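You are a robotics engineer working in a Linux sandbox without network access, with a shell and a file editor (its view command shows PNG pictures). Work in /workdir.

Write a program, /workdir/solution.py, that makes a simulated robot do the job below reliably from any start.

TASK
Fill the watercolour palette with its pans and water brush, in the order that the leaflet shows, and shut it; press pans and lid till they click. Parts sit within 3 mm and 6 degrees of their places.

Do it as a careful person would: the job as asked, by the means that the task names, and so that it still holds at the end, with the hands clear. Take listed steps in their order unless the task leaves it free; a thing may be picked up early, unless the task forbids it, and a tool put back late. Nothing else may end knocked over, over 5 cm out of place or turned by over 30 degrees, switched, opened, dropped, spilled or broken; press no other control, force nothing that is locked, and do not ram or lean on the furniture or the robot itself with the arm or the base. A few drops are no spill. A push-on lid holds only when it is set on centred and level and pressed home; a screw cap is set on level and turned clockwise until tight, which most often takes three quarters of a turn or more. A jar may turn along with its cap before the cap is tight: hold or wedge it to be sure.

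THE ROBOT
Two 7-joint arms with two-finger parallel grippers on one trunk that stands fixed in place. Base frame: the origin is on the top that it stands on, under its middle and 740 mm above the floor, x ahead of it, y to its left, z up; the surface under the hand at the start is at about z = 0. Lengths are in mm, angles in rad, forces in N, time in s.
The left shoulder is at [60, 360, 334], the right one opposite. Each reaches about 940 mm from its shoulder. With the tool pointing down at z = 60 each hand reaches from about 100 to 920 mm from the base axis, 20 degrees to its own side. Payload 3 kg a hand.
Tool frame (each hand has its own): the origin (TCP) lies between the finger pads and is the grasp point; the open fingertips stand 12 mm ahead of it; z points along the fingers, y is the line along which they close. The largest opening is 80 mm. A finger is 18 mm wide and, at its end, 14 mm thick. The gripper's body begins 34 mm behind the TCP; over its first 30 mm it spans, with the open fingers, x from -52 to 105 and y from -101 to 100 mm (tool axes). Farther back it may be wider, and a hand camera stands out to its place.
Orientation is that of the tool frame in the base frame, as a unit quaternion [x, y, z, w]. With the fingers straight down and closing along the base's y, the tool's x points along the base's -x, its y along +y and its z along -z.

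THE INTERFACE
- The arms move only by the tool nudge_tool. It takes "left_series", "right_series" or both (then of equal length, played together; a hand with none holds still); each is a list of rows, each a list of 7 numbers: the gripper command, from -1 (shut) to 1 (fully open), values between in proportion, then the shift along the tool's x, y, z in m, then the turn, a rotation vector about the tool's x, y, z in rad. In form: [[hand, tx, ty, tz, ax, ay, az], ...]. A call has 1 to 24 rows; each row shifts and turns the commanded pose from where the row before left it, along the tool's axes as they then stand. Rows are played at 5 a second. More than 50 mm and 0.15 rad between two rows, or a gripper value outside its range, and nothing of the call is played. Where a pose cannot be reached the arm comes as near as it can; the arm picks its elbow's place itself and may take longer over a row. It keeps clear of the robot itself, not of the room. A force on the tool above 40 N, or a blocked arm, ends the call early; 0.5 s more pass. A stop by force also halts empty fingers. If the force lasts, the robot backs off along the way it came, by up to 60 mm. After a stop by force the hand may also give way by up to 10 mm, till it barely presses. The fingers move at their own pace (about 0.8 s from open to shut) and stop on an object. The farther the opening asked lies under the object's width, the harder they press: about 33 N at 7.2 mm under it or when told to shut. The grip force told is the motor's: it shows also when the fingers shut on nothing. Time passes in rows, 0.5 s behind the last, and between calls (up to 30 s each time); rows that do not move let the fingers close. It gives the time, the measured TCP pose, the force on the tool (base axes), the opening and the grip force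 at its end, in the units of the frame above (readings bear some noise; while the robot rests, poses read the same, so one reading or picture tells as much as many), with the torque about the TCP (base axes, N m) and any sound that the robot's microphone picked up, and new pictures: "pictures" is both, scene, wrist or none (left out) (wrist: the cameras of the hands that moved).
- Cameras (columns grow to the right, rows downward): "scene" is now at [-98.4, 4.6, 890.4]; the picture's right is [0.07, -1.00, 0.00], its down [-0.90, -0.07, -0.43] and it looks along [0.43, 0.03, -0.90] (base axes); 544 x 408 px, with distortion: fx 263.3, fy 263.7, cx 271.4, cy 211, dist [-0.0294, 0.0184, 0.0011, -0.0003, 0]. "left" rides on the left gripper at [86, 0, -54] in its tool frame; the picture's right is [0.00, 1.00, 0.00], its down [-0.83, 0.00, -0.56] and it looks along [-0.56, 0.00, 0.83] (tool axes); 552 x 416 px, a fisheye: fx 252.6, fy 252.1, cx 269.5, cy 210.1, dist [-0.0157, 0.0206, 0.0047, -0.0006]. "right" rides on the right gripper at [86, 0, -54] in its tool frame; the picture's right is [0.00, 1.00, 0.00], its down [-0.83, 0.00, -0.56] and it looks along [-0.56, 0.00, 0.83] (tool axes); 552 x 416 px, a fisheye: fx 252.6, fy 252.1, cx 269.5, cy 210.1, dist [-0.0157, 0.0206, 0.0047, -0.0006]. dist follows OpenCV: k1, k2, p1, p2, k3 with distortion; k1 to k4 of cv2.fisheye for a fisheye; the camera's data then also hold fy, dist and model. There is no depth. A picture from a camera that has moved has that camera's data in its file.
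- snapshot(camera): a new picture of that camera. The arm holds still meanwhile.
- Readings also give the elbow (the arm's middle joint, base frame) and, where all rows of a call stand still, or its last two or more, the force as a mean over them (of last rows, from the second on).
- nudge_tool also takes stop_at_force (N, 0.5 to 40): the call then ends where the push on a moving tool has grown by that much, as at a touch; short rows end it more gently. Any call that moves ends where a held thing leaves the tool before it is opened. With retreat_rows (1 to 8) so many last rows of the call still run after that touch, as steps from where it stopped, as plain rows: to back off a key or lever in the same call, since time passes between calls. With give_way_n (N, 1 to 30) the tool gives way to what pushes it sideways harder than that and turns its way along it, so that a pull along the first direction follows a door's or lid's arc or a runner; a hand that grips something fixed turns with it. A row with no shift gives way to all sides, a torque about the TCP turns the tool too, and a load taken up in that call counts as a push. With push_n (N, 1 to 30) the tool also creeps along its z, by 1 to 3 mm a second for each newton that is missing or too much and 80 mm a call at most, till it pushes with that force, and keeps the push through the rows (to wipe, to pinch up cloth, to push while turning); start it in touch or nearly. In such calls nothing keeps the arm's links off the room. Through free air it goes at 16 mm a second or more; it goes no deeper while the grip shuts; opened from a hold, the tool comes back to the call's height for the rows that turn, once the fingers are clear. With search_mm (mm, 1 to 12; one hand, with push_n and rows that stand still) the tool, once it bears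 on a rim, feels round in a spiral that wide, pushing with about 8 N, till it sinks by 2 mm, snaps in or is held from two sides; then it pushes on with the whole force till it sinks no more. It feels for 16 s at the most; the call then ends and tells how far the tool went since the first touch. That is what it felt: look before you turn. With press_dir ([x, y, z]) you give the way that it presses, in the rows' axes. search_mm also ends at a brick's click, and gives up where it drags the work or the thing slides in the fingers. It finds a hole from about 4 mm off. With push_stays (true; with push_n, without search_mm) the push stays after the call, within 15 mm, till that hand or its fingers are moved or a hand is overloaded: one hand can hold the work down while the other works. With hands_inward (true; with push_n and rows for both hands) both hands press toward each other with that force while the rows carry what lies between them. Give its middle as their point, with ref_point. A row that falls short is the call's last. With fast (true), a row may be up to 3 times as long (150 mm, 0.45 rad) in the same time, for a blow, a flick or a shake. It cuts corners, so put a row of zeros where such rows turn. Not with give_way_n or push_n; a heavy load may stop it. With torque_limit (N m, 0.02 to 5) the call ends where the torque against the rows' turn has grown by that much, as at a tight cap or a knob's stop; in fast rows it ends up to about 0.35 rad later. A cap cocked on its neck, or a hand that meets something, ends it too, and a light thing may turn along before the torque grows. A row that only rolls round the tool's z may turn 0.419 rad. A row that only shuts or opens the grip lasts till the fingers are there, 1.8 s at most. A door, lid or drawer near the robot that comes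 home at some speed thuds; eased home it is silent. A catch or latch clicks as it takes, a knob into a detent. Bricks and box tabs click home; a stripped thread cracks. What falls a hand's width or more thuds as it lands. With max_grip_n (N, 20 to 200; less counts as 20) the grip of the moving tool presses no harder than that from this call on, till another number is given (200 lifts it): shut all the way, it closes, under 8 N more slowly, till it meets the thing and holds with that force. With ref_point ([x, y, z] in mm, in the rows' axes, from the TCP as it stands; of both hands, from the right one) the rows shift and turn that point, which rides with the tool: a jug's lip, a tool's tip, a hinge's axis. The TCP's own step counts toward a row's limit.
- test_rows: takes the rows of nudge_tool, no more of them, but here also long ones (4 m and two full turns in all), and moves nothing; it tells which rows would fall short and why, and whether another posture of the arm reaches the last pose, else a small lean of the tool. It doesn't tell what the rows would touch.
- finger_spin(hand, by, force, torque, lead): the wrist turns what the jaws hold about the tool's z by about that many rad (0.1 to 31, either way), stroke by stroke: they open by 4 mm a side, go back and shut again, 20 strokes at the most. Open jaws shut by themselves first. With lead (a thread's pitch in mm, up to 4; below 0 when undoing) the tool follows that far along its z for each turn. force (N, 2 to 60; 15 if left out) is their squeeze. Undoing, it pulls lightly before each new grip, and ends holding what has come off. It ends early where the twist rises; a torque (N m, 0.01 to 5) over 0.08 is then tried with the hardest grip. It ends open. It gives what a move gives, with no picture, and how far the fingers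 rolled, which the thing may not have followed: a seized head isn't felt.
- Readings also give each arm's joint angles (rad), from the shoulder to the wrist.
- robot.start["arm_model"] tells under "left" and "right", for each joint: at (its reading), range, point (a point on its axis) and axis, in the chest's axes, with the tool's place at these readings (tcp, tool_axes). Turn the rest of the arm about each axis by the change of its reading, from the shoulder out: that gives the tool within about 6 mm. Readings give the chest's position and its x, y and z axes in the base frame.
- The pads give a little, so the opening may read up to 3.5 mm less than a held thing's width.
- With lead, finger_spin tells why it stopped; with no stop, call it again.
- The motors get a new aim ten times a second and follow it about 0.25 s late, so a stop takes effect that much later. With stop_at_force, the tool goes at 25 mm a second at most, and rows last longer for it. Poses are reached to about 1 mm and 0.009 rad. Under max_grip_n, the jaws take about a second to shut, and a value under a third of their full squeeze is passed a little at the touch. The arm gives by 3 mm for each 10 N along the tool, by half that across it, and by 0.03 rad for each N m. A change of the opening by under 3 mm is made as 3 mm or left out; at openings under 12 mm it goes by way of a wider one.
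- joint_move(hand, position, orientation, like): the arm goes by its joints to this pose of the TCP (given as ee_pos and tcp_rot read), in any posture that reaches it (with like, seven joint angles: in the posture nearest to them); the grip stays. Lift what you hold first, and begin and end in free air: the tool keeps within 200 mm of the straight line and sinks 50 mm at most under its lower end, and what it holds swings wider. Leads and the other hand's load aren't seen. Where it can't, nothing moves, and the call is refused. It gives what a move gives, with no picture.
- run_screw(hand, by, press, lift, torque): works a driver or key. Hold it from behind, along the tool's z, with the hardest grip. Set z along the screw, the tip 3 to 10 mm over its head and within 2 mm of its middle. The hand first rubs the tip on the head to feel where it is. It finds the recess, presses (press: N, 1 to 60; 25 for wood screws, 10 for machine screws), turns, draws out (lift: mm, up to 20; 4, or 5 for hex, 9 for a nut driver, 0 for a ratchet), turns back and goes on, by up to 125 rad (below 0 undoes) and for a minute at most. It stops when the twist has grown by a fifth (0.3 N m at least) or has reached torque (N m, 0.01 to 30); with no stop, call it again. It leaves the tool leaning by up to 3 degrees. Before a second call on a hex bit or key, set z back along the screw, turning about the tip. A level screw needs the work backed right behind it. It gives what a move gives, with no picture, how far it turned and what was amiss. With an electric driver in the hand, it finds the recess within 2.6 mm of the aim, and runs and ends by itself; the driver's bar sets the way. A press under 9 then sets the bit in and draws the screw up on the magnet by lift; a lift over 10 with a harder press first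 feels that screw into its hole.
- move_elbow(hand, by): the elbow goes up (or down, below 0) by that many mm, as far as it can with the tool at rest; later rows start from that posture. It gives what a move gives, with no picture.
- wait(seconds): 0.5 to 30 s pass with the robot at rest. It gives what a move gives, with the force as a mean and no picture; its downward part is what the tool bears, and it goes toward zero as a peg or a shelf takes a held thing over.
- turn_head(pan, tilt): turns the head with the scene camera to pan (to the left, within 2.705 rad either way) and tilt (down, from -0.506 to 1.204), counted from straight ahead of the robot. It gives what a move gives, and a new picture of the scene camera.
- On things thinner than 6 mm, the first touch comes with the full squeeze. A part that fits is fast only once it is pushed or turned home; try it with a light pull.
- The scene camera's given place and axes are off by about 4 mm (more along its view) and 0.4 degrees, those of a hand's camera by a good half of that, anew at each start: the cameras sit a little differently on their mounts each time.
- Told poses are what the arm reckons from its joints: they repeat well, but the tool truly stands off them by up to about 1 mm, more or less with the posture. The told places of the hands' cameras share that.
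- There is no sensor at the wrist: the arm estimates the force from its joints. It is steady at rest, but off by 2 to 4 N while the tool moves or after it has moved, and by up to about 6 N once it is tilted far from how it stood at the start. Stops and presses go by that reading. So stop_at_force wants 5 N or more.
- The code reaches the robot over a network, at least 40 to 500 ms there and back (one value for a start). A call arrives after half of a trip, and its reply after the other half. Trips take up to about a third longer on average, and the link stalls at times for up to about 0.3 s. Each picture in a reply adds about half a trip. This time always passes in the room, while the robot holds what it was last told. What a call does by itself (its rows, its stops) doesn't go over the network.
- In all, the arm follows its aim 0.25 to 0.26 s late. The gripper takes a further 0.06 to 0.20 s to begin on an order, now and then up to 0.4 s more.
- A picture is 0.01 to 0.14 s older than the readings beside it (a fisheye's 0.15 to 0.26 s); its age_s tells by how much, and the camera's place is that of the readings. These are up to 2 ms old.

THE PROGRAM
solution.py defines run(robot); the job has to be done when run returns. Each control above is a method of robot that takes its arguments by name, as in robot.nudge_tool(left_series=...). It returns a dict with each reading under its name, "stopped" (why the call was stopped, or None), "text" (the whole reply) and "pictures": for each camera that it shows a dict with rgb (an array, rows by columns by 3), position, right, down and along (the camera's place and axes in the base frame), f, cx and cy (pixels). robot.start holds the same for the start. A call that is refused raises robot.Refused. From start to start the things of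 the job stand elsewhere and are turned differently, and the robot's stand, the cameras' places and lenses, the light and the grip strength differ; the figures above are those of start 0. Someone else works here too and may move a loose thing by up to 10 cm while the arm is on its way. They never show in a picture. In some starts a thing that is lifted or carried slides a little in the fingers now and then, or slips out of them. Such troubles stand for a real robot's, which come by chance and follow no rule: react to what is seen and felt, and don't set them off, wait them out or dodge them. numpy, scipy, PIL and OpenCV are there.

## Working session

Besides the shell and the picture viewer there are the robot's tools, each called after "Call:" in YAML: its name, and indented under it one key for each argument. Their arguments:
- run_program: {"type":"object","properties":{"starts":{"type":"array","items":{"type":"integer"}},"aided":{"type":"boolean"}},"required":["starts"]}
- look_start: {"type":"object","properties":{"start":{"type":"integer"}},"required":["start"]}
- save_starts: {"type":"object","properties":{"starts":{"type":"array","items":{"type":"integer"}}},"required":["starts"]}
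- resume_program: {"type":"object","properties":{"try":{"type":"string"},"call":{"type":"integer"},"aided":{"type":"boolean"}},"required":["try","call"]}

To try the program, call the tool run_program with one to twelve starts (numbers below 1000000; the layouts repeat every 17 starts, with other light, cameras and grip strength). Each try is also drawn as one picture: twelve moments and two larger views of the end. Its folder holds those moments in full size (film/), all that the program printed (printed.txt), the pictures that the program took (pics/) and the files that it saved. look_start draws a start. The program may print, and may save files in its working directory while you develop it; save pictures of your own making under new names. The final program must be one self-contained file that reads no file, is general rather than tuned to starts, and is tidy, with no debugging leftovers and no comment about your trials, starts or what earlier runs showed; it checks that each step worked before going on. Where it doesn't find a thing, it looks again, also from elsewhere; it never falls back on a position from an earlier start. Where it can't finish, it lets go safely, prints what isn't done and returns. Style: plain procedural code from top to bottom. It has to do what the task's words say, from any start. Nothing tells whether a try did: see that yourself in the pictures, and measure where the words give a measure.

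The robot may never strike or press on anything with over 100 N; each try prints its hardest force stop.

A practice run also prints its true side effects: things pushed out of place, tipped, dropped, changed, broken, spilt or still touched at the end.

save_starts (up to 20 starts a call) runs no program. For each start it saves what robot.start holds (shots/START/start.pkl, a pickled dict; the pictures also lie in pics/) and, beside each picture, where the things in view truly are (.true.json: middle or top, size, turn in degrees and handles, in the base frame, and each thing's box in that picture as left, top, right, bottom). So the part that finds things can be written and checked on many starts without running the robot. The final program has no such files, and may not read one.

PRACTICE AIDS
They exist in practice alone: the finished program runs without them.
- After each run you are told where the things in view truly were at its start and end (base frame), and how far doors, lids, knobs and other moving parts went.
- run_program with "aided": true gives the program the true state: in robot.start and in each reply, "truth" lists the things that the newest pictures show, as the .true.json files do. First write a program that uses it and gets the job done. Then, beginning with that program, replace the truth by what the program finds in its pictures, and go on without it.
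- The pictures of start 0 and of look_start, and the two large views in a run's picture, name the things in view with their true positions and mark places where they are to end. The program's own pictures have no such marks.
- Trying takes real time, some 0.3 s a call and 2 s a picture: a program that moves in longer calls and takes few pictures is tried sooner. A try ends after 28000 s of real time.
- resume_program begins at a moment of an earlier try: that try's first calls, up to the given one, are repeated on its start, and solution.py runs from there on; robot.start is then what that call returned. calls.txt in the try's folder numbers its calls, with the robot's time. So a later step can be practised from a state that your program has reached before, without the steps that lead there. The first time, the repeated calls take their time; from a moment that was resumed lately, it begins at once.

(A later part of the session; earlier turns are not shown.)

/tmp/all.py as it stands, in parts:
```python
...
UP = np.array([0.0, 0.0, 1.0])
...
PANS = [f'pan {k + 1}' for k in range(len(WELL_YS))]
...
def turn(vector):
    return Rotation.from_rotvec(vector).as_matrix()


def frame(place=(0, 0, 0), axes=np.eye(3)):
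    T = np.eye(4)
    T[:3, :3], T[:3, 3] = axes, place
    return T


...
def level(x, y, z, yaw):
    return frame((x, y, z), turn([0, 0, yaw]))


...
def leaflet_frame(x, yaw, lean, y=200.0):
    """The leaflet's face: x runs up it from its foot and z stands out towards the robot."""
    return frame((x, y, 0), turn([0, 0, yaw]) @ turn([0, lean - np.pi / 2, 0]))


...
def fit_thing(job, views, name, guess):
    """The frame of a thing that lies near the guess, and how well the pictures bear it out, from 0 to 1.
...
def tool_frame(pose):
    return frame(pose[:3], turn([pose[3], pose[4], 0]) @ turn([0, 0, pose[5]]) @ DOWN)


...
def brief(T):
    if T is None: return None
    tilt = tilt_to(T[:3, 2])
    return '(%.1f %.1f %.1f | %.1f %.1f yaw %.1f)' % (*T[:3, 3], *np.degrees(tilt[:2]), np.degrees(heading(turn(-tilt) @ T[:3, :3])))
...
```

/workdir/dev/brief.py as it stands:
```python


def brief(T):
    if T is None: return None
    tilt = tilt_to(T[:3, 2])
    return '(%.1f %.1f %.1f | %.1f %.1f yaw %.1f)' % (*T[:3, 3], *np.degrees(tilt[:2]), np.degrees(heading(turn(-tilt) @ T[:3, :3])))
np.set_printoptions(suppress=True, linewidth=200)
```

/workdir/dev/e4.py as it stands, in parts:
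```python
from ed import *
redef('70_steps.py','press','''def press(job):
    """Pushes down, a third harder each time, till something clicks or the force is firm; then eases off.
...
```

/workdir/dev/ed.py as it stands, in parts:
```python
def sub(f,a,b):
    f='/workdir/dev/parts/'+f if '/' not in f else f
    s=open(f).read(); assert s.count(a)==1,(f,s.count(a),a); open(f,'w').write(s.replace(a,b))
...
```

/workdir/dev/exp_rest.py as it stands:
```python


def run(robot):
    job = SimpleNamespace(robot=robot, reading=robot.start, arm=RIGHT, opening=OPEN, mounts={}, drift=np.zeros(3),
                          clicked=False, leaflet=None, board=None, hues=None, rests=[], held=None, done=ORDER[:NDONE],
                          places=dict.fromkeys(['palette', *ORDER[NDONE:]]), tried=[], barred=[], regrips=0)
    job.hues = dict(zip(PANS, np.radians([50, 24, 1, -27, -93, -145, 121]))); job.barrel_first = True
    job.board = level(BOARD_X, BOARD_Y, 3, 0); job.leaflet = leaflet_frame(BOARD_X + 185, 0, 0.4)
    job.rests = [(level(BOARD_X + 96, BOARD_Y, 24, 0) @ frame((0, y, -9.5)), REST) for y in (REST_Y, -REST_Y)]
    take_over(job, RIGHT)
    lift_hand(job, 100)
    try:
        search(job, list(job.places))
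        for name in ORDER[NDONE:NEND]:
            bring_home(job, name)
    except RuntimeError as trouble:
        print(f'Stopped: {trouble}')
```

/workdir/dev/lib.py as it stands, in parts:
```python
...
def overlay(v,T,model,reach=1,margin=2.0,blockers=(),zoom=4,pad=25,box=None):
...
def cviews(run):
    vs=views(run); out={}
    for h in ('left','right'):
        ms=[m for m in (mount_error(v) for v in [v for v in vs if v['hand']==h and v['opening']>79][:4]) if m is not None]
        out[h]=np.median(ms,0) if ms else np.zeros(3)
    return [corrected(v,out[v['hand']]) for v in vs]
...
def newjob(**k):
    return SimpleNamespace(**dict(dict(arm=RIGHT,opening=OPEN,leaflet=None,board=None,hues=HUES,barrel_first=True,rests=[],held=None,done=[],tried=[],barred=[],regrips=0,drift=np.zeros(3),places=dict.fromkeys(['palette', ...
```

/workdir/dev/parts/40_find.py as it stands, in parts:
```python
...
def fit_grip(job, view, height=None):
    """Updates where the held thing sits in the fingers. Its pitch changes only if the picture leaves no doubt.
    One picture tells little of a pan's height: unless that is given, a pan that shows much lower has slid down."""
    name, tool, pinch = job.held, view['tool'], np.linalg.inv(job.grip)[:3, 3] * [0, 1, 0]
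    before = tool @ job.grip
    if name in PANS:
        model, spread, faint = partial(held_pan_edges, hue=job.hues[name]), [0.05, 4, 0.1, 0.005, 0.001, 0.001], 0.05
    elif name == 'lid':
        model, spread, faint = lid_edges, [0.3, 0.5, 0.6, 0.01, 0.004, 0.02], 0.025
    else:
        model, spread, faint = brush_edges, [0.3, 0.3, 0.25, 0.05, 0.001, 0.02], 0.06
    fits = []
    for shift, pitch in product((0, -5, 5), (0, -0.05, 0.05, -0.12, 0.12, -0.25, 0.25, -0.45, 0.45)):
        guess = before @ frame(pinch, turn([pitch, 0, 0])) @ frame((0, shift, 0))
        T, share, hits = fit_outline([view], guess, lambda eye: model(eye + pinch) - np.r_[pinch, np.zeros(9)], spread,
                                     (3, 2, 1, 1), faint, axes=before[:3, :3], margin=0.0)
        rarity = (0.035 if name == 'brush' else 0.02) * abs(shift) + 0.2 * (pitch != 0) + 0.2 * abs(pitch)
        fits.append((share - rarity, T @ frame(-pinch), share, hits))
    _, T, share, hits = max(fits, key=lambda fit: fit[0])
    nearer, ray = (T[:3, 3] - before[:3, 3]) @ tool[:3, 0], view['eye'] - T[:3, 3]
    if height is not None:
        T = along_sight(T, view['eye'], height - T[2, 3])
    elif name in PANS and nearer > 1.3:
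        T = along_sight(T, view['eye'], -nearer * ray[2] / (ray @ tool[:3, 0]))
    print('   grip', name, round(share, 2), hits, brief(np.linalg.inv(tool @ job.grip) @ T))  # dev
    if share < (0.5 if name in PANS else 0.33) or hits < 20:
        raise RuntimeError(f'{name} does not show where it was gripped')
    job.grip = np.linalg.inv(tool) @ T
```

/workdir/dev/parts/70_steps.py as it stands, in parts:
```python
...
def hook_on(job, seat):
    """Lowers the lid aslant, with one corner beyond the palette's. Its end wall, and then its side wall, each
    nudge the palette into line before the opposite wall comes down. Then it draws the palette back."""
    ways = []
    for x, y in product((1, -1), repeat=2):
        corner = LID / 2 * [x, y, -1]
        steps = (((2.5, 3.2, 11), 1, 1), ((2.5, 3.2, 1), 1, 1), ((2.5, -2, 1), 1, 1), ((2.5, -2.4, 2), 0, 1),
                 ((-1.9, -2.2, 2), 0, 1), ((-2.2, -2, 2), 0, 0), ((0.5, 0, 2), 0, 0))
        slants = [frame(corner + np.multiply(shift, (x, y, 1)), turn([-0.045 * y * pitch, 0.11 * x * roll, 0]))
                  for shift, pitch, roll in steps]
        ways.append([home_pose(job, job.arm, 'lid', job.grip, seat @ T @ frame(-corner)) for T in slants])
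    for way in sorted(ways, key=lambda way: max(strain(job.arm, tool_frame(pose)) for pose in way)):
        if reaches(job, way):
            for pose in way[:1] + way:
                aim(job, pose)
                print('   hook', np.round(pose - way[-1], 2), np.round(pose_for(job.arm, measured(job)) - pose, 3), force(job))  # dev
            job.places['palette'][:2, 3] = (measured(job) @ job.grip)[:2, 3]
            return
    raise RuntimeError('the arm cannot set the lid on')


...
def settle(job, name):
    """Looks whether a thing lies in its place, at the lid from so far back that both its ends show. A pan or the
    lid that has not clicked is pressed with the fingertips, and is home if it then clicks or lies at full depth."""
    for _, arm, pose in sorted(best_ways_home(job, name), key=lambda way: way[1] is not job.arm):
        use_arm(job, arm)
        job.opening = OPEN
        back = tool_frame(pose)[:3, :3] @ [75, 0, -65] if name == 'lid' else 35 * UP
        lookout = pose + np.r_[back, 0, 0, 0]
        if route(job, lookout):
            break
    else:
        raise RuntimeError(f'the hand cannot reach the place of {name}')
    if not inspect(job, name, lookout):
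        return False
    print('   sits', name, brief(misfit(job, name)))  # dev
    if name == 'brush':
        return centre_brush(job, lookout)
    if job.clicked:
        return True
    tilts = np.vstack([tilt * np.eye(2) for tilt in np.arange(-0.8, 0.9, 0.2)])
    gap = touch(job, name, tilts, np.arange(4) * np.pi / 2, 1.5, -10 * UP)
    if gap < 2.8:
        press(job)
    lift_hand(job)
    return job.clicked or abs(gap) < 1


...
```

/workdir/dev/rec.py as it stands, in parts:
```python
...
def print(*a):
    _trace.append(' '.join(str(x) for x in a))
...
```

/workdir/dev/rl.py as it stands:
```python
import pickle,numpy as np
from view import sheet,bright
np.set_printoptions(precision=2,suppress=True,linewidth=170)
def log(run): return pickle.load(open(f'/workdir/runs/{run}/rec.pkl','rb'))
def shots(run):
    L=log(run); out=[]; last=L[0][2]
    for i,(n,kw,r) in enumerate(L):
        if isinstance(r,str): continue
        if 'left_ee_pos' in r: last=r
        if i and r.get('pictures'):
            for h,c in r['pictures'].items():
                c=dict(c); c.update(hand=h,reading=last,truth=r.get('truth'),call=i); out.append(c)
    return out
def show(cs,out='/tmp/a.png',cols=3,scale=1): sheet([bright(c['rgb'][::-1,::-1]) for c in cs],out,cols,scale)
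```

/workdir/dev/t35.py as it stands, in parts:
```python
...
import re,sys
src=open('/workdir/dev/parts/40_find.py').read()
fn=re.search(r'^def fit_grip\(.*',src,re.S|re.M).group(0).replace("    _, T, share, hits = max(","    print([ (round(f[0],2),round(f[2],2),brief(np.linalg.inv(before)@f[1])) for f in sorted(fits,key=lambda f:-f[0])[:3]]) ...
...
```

```bash
cd /workdir/dev; cat > t48.py <<'E'
from lib import *
ims=[]
for run,i in (('048_start401',9),('048_start401',16),('049_start283',9),('048_start401',26)):
    vs=cviews(run); v=vs[i]
    t=[t for t in v['truth'] if 'lid' in t['name']][0]; print(t['centre'],t['yaw'],t['tilt'],v['tool'][:3,3].round(1))
    T=v['tool']@np.linalg.inv(frame((0,28,11.9),turn([np.radians(-172.5),0,0])@np.eye(3))) if 0 else None
    tool=v['tool']; 
    T=level(tool[0,3],tool[1,3]-28,tool[2,3]-12,0)
    im=overlay(v,T,lid_edges,2,margin=0.0,zoom=2,box=(1104,832),pad=0)
    full=np.zeros((832,1104,3),np.uint8); full[:im.shape[0],:im.shape[1]]=im[:832,:1104]
    ims.append(cv2.resize(full,None,fx=0.8,fy=0.8,interpolation=cv2.INTER_AREA))
Image.fromarray(np.vstack([np.hstack(ims[:2]),np.hstack(ims[2:])])).save('/tmp/o.png')
E
python t48.py
```

```text
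[361.0, 332.0, 50.0] -90.0 0 [361.9 359.3  60.9]
[358.0, 291.0, 51.0] -91.0 0 [359.6 319.1  61. ]
[361.0, 329.0, 52.0] -90.0 0 [361.8 359.2  63.7]
[259.0, 392.0, 53.0] -90.0 1 [259.1 419.6  63.9]
```

View /tmp/o.png

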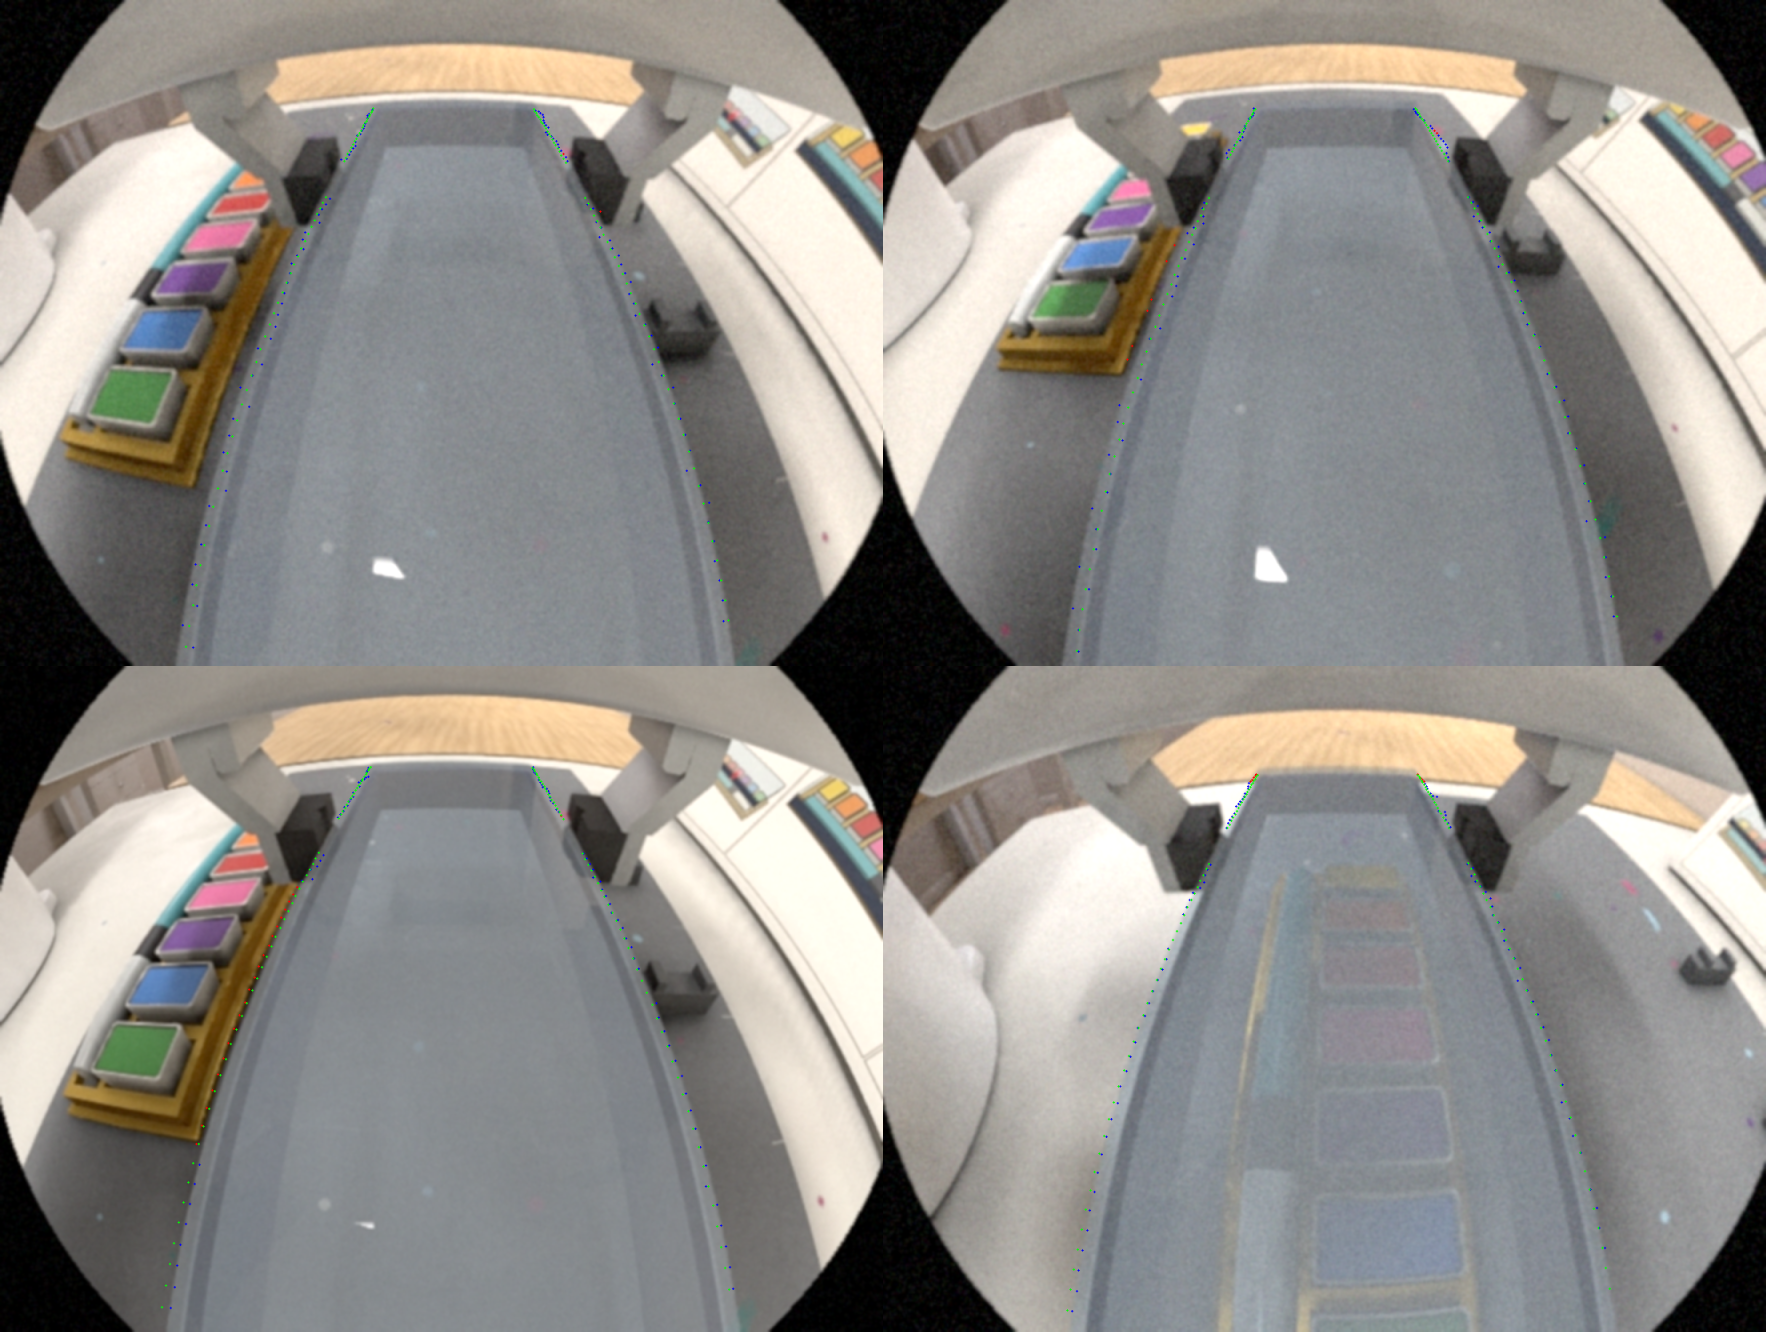

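```bash
cd /workdir/dev; python - <<'E'
from ed import *
sub('70_steps.py',' Then it draws the palette back."""','"""')
sub('70_steps.py',''', ((0.5, 0, 2), 0, 0))''',''')''')
sub('70_steps.py','''back = tool_frame(pose)[:3, :3] @ [75, 0, -65] if name == 'lid' else 35 * UP''','''back = tool_frame(pose)[:3, :3] @ [75, 0, -65] + [15, 0, 0] if name == 'lid' else 35 * UP''')
sub('40_find.py',"if share < (0.5 if name in PANS else 0.33) or hits < 20:","if share < {'brush': 0.33, 'lid': 0.18}.get(name, 0.5) or hits < 20:")
E
diff -r parts parts_v044; ./bx.sh exp_rest.py 'BOARD_X, BOARD_Y, NDONE, NEND = 340, 390, 8, 9'
```

```text
diff -r parts/40_find.py parts_v044/40_find.py
333c333
<     found = find_thing(job, views, name, max(0.4, merit + (0.12 if name == 'lid' else 0.05))) if doubtful else None
---
>     found = find_thing(job, views, name, max(0.4, merit + 0.05)) if doubtful else None
365c365
<     if share < {'brush': 0.33, 'lid': 0.18}.get(name, 0.5) or hits < 20:
---
>     if share < (0.5 if name in PANS else 0.33) or hits < 20:
diff -r parts/60_plan.py parts_v044/60_plan.py
76c76
<     leaning and the camera over the empty wells; the lid wants room to be hooked on."""
---
>     leaning and the camera over the empty wells."""
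86c86
<                 ways.append((cost + 2 * strain(arm, tool) + (20 if name == 'lid' else 3) / gap, pose, seat))
---
>                 ways.append((cost + 2 * strain(arm, tool) + 3 / gap, pose, seat))
diff -r parts/70_steps.py parts_v044/70_steps.py
117,119c117,119
< def can_reach_home(job, pose, then=()):
<     """Whether the arm reaches a pose at the palette, with some room to spare towards its feet, and can go on."""
<     return route(job, lifted(pose, 30), [pose, pose - [3, 0, 0, 0, 0, 0], *then]) is not None
---
> def can_reach_home(job, pose):
>     """Whether the arm reaches a pose at the palette, with some room to spare towards its feet."""
>     return route(job, lifted(pose, 30), [pose, pose - [3, 0, 0, 0, 0, 0]]) is not None
301,303c301,302
< def inspect(job, name, lookout):
<     """Looks whether a thing lies over its place. A lid that has clicked has the palette under it. A pan that has
<     clicked lies as low as its home, though one picture tells little of its height."""
---
> def inspect(job, name, pose):
>     """Looks from above a home pose whether a thing lies over its place."""
305c304
<     travel(job, lookout)
---
>     travel(job, lifted(pose, 35))
307,313c306
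<     if not ((name == 'lid' or refit(job, views, 'palette')) and refit(job, views, name)):
<         return False
<     if job.clicked and name == 'lid':
<         job.places['palette'][:2, 3] = job.places[name][:2, 3]
<     elif job.clicked and name in PANS:
<         job.places[name] = along_sight(job.places[name], job.view['eye'], -misfit(job, name)[2, 3])
<     return lies_home(job, name)
---
>     return (name == 'lid' or refit(job, views, 'palette')) and refit(job, views, name) and lies_home(job, name)
338c331
<             if can_reach_home(job, lifted(pose, -depth), [pose + np.r_[step - depth * UP, 0, 0, 0]]):
---
>             if route(job, lifted(pose, 25), [lifted(pose, -depth), lifted(pose, -depth) + np.r_[step, 0, 0, 0]]):
359,360c352,353
< def centre_brush(job, lookout):
<     """Brings the brush to the middle of its trough. True once it lies there."""
---
> def centre_brush(job, pose):
>     """Brings the brush to the middle of its trough, looking from above its home pose. True once it lies there."""
366c359
<         if not inspect(job, 'brush', lookout):
---
>         if not inspect(job, 'brush', pose):
372,373c365,366
<     """Looks whether a thing lies in its place, at the lid from so far back that both its ends show. A pan or the
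<     lid that has not clicked is pressed with the fingertips, and is home if it then clicks or lies at full depth."""
---
>     """Looks whether a thing lies in its place. A pan or the lid that has not clicked is pressed with the
>     fingertips, and is home if it then clicks or already lies as deep as it goes."""
377,379c370
<         back = tool_frame(pose)[:3, :3] @ [75, 0, -65] + [15, 0, 0] if name == 'lid' else 35 * UP
<         lookout = pose + np.r_[back, 0, 0, 0]
<         if route(job, lookout):
---
>         if route(job, lifted(pose, 35)):
383c374
<     if not inspect(job, name, lookout):
---
>     if not inspect(job, name, pose):
387c378
<         return centre_brush(job, lookout)
---
>         return centre_brush(job, pose)
```

Call:
resume_program:
  try: "044_start401"
  call: 588
  aided: true

```text
start 401: the program ran to its end; ended at 1009 s after 86 calls; force stops 0; side effects: none; picture: runs/051_start401/film.png
truly, at the start (base frame, mm): water brush middle [436.0, 390.0, 24.0], turned -180.0 degrees; watercolour pan middle [439.0, 190.0, 12.0], turned 55.0 degrees; watercolour pan middle [472.0, 400.0, 10.0], turned 4.0 degrees; watercolour pan middle [455.0, 275.0, 12.0], turned -80.0 degrees; watercolour pan middle [476.0, 513.0, 9.0], turned 101.0 degrees; watercolour pan middle [203.0, 523.0, 9.0], turned -162.0 degrees; watercolour pan middle [223.0, 576.0, 12.0], turned -29.0 degrees; watercolour pan middle [442.0, 589.0, 12.0], turned 29.0 degrees; palette lid middle [360.0, 390.0, 16.0], turned -90.0 degrees; small board middle [340.0, 390.0, 12.0], turned -90.0 degrees; watercolour palette middle [260.0, 390.0, 11.0], turned -90.0 degrees; yellow t-shirt middle [310.0, -48.0, 18.0], its own corners (two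 of the hem, then the upper outer ends) [[355.0, 16.0, 1.0], [324.0, 77.0, 2.0], [250.0, 6.0, 44.0], [391.0, 22.0, 16.0]], the middle of its top edge [319.0, -133.0, 34.0], 29% lying open; pocket palette leaflet middle [614.0, 348.0, 133.0], turned -88.0 degrees
truly, at the end (base frame, mm): water brush middle [241.0, 393.0, 18.0], turned -180.0 degrees; watercolour pan middle [265.0, 468.0, 18.0], turned -89.0 degrees; watercolour pan middle [265.0, 443.0, 18.0], turned -90.0 degrees; watercolour pan middle [266.0, 418.0, 18.0], turned -90.0 degrees; watercolour pan middle [266.0, 393.0, 18.0], turned -89.0 degrees; watercolour pan middle [266.0, 368.0, 18.0], turned -90.0 degrees; watercolour pan middle [266.0, 343.0, 18.0], turned -90.0 degrees; watercolour pan middle [266.0, 318.0, 18.0], turned -90.0 degrees; palette lid middle [258.0, 393.0, 19.0], turned -90.0 degrees; watercolour palette middle [258.0, 393.0, 11.0], turned -90.0 degrees; small board middle [340.0, 390.0, 12.0], turned -90.0 degrees; pocket palette leaflet middle [614.0, 348.0, 133.0], turned -88.0 degrees; yellow t-shirt middle [310.0, -48.0, 18.0], its own corners (two of the hem, then the upper outer ends) [[355.0, 16.0, 1.0], [324.0, 77.0, 2.0], [250.0, 6.0, 44.0], [391.0, 22.0, 16.0]], the middle of its top edge [319.0, -133.0, 34.0], 29% lying open
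DONE lid 1008.5
```

Call:
resume_program:
  try: "039_start260"
  call: 483
  aided: true

```text
start 260: the program ran to its end; ended at 767 s after 139 calls; force stops 0; side effects: none; picture: runs/052_start260/film.png
truly, at the start (base frame, mm): water brush middle [436.0, 390.0, 24.0], turned -180.0 degrees; watercolour pan middle [206.0, 193.0, 10.0], turned 67.0 degrees; watercolour pan middle [203.0, 552.0, 9.0], turned 22.0 degrees; watercolour pan middle [287.0, 213.0, 12.0], turned 153.0 degrees; watercolour pan middle [449.0, 511.0, 12.0], turned 148.0 degrees; watercolour pan middle [439.0, 212.0, 12.0], turned 83.0 degrees; watercolour pan middle [462.0, 572.0, 12.0], turned -15.0 degrees; watercolour pan middle [415.0, 562.0, 12.0], turned -131.0 degrees; palette lid middle [360.0, 390.0, 16.0], turned -90.0 degrees; small board middle [340.0, 390.0, 12.0], turned -90.0 degrees; pocket palette leaflet middle [600.0, 311.0, 133.0], turned -93.0 degrees; watercolour palette middle [260.0, 390.0, 11.0], turned -90.0 degrees; yellow t-shirt middle [310.0, -48.0, 18.0], its own corners (two of the hem, then the upper outer ends) [[355.0, 16.0, 1.0], [324.0, 77.0, 2.0], [250.0, 6.0, 44.0], [391.0, 22.0, 16.0]], the middle of its top edge [319.0, -133.0, 34.0], 29% lying open
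truly, at the end (base frame, mm): water brush middle [242.0, 394.0, 18.0], turned -180.0 degrees; watercolour pan middle [266.0, 469.0, 18.0], turned -90.0 degrees; watercolour pan middle [266.0, 444.0, 18.0], turned 90.0 degrees; watercolour pan middle [266.0, 419.0, 18.0], turned -89.0 degrees; watercolour pan middle [266.0, 394.0, 18.0], turned 90.0 degrees; watercolour pan middle [266.0, 369.0, 18.0], turned 90.0 degrees; watercolour pan middle [267.0, 344.0, 18.0], turned -89.0 degrees; watercolour pan middle [267.0, 319.0, 18.0], turned -90.0 degrees; palette lid middle [258.0, 394.0, 19.0], turned -90.0 degrees; watercolour palette middle [258.0, 394.0, 11.0], turned -90.0 degrees; small board middle [340.0, 390.0, 12.0], turned -90.0 degrees; pocket palette leaflet middle [600.0, 311.0, 133.0], turned -93.0 degrees; yellow t-shirt middle [310.0, -48.0, 18.0], its own corners (two of the hem, then the upper outer ends) [[355.0, 16.0, 1.0], [324.0, 77.0, 2.0], [250.0, 6.0, 44.0], [391.0, 22.0, 16.0]], the middle of its top edge [319.0, -133.0, 34.0], 29% lying open
lid: it slipped out of the fingers; looking again
lid: it slipped out of the fingers; looking again
DONE lid 767.1
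```

```bash
cd /workdir/runs; for d in 051_start401 052_start260; do echo == $d; cut -c1-150 $d/trace.txt | tail -22 ; done
```

```text
== 051_start401
plan lid right 7.19 [360.28 387.11  27.05   0.14  -0.06   1.58] 80 None
      [pic 3 call 20] refit lid 0.68 False (360.9 388.7 15.1 | 0.1 0.0 yaw 0.0)
      [pic 4 call 23] refit lid 0.64 False (360.8 389.3 14.9 | 0.1 0.0 yaw 0.1)
   held lid 59.4 True (-0.0 -2.1 12.2 | -172.7 0.0 yaw 90.0)
down lid [360.   327.9   29.51   0.13   0.     1.57]    [pic 5 call 34] refit lid 0.64 False (360.9 330.2 15.4 | -0.0 0.0 yaw 0.8)
plan lid right 4.3 [360.46 358.23  27.5    0.13   0.     1.58] 80 [260.   418.26  30.43   0.13  -0.     1.57]    [pic 6 call 40] refit palette 0.84 Fa
      [pic 7 call 44] refit lid 0.77 False (361.0 330.4 14.9 | 0.1 -0.0 yaw 0.6)
      [pic 8 call 47] refit lid 0.62 False (360.9 330.7 14.8 | 0.1 0.0 yaw 0.7)
   held lid 59.4 True (-0.0 27.5 11.8 | -172.5 0.0 yaw 90.0)
      [pic 9 call 52] grip lid 0.38 45 (-0.9 0.0 1.9 | -0.7 0.1 yaw -1.0)
      [pic 10 call 56] grip lid 0.74 83 (0.8 0.0 -1.4 | 0.8 -0.0 yaw 0.9)
      [pic 11 call 59] grip lid 0.65 73 (0.0 -0.0 0.1 | 0.1 -0.0 yaw -0.0)
   hook [ 7.53 -6.45 17.56  0.04  0.11 -0.01] [-1.192  0.687 -0.617 -0.003  0.002 -0.006] [-0.5 -0.9 -3.9] hook [ 7.53 -6.45 17.56  0.04  0.11 -0.01] 
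   press [258.0, 420.5, 32.0] [3.3 0.4 1.8] False
   press [257.9, 420.6, 31.5] [ 2.  -0.6  2.6] False
   press [257.8, 420.8, 31.3] [ 1.8 -1.1  3.2] False
   press [257.8, 420.9, 31.2] [ 2.  -1.5  4.9] False
   press [257.7, 421.0, 31.0] [ 2.9 -1.2  7.7] False
   press [258.1, 420.5, 29.9] [ 3.2 -5.   9.6] True
      [pic 12 call 86] refit lid 0.63 False (258.9 390.9 18.8 | 0.1 0.0 yaw 0.2)
   sits lid (-0.0 0.1 0.1 | -0.3 0.0 yaw 0.0)
DONE lid 1008.5
== 052_start260
      [pic 11 call 72] refit lid 0.99 False (359.7 382.7 14.6 | -0.0 -0.0 yaw 3.8)
      [pic 12 call 75] refit lid 0.99 False (359.7 382.8 14.6 | -0.2 0.0 yaw 3.8)
   held lid 59.4 True (0.0 -1.9 12.4 | -172.2 -0.0 yaw 90.0)
down lid [360.01 328.14  29.93   0.13   0.     1.58]    [pic 13 call 86] refit lid 0.97 False (360.5 330.1 14.9 | -0.2 -0.0 yaw -0.2)
plan lid right 4.55 [360.6  358.14  26.88   0.13  -0.     1.57] 80 [259.02 418.96  30.32   0.13  -0.     1.58]    [pic 14 call 92] refit palette 0.85 
      [pic 15 call 96] refit lid 0.99 False (360.5 329.5 14.7 | -0.0 -0.0 yaw -0.2)
      [pic 16 call 99] refit lid 0.91 False (360.5 329.7 14.9 | -0.2 0.0 yaw -0.2)
   held lid 59.4 True (0.0 27.7 12.2 | -172.3 -0.0 yaw 90.0)
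      [pic 17 call 104] grip lid 0.57 65 (-0.4 0.0 1.2 | -1.0 0.0 yaw -0.7)
      [pic 18 call 108] grip lid 0.93 108 (0.5 0.0 -0.8 | 0.9 -0.0 yaw 0.6)
      [pic 19 call 111] grip lid 0.82 95 (0.1 -0.0 0.0 | 0.1 -0.0 yaw -0.0)
   hook [ 7.61 -6.43 17.58  0.05  0.11 -0.01] [-0.098 -0.522 -0.463  0.002  0.006  0.003] [-1.  -0.1 -0.8] hook [ 7.61 -6.43 17.58  0.05  0.11 -0.01] 
   press [258.0, 420.7, 32.3] [ 1.8 -2.3  2.1] False
   press [257.9, 420.4, 32.1] [ 1.6 -2.7  2.5] False
   press [257.9, 420.6, 31.7] [ 1.3 -2.8  3.9] False
   press [257.9, 420.7, 31.4] [ 0.1 -2.   6.1] False
   press [257.8, 420.9, 31.1] [ 1.9 -2.6  9.2] False
   press [257.8, 420.9, 31.0] [ 0.4 -3.1 12.3] False
   press [258.1, 420.7, 29.8] [-0.2 -9.7 17.3] True
      [pic 20 call 139] refit lid 0.83 False (257.9 391.2 17.9 | 0.0 -0.0 yaw 0.3)
   sits lid (-0.0 0.0 -0.8 | -0.2 -0.1 yaw 0.3)
DONE lid 767.1
```

```bash
cd /workdir/dev; cat > t49.py <<'E'
from lib import *
ims=[]
for run,i in (('051_start401',12),('052_start260',20)):
    vs=cviews(run); v=vs[i]
    t=[t for t in v['truth'] if 'lid' in t['name']][0]; print(t['centre'],t['yaw'],t['tilt'],v['tool'][:3,3].round(1))
    T=level(*t['centre'],0)
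    job=newjob(board=level(340,390,3,0),leaflet=leaflet_frame(529,0.02,0.39))
    for z in (17,18,19,20):
        F,m=fit_thing(job,[v],'lid',level(*t['centre'][:2],z,0)); print(z,brief(F),round(m,2))
    im=overlay(v,T,lid_edges,1.5,zoom=4,box=(800,1100),pad=0)
    full=np.zeros((1100,800,3),np.uint8); full[:im.shape[0],:im.shape[1]]=im[:1100,:800]
    ims.append(full)
Image.fromarray(np.hstack(ims)).save('/tmp/o.png')
E
python t49.py
```

```text
[258.0, 393.0, 19.0] -90.0 0 [274.8 337.1  84.3]
17 (258.8 391.3 18.1 | 0.1 0.1 yaw 0.3) 0.61
18 (258.8 391.1 18.4 | 0.1 0.1 yaw 0.2) 0.62
19 (258.9 390.9 18.9 | 0.1 0.0 yaw 0.2) 0.63
20 (258.9 390.5 19.6 | 0.1 0.0 yaw 0.1) 0.6
[258.0, 394.0, 19.0] -90.0 0 [273.  338.9  85.9]
17 (257.8 391.3 17.7 | 0.0 0.0 yaw 0.4) 0.82
18 (257.8 391.3 17.8 | 0.0 0.0 yaw 0.4) 0.83
19 (257.8 391.2 18.0 | 0.0 -0.0 yaw 0.3) 0.83
20 (257.9 391.1 18.2 | 0.0 -0.0 yaw 0.3) 0.83
```

View /tmp/o.png

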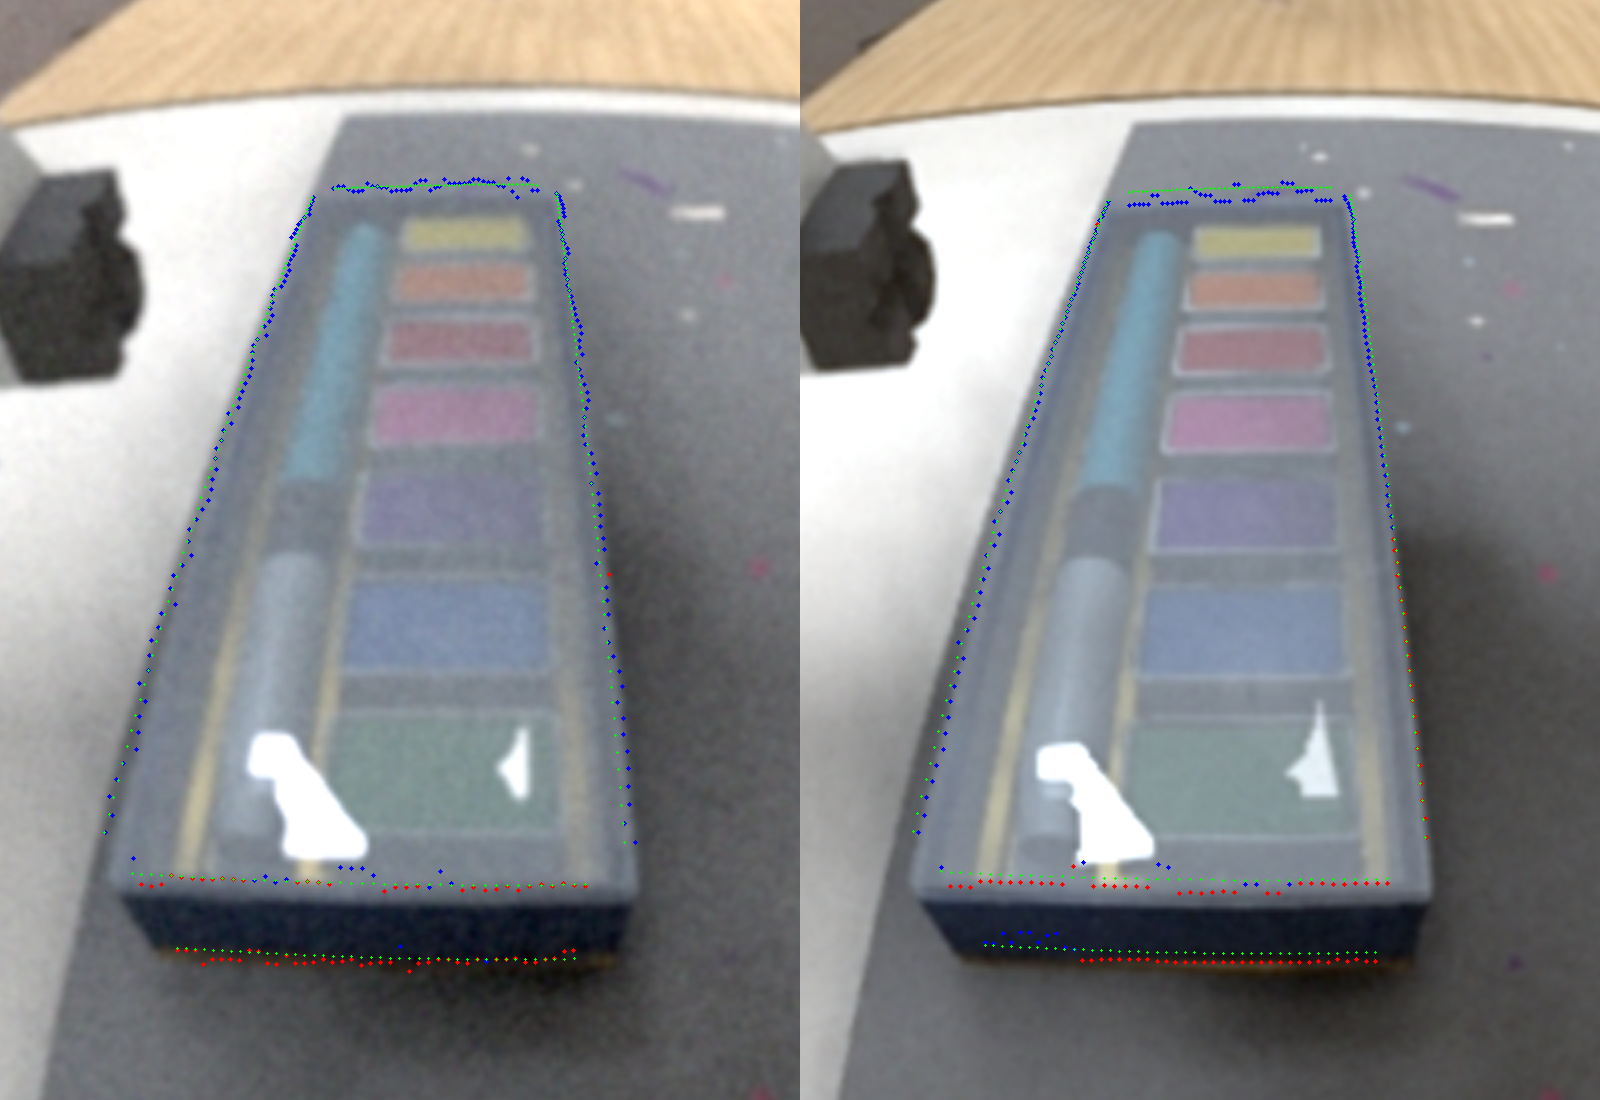

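```bash
cd /workdir/dev; wc -l parts/*; grep -n "25 if name" parts/*.py
```

```text
   48 parts/00_head.py
   64 parts/10_geo.py
  164 parts/20_cam.py
  101 parts/30_models.py
  367 parts/40_find.py
  216 parts/50_move.py
  168 parts/60_plan.py
  464 parts/70_steps.py
 1592 total
parts/70_steps.py:298:    return (np.abs(T[:3, 3]) < (3, 25 if name == 'brush' else 3, 5.5)).all() and along > 0.997 and T[2, 2] > 0.97
```

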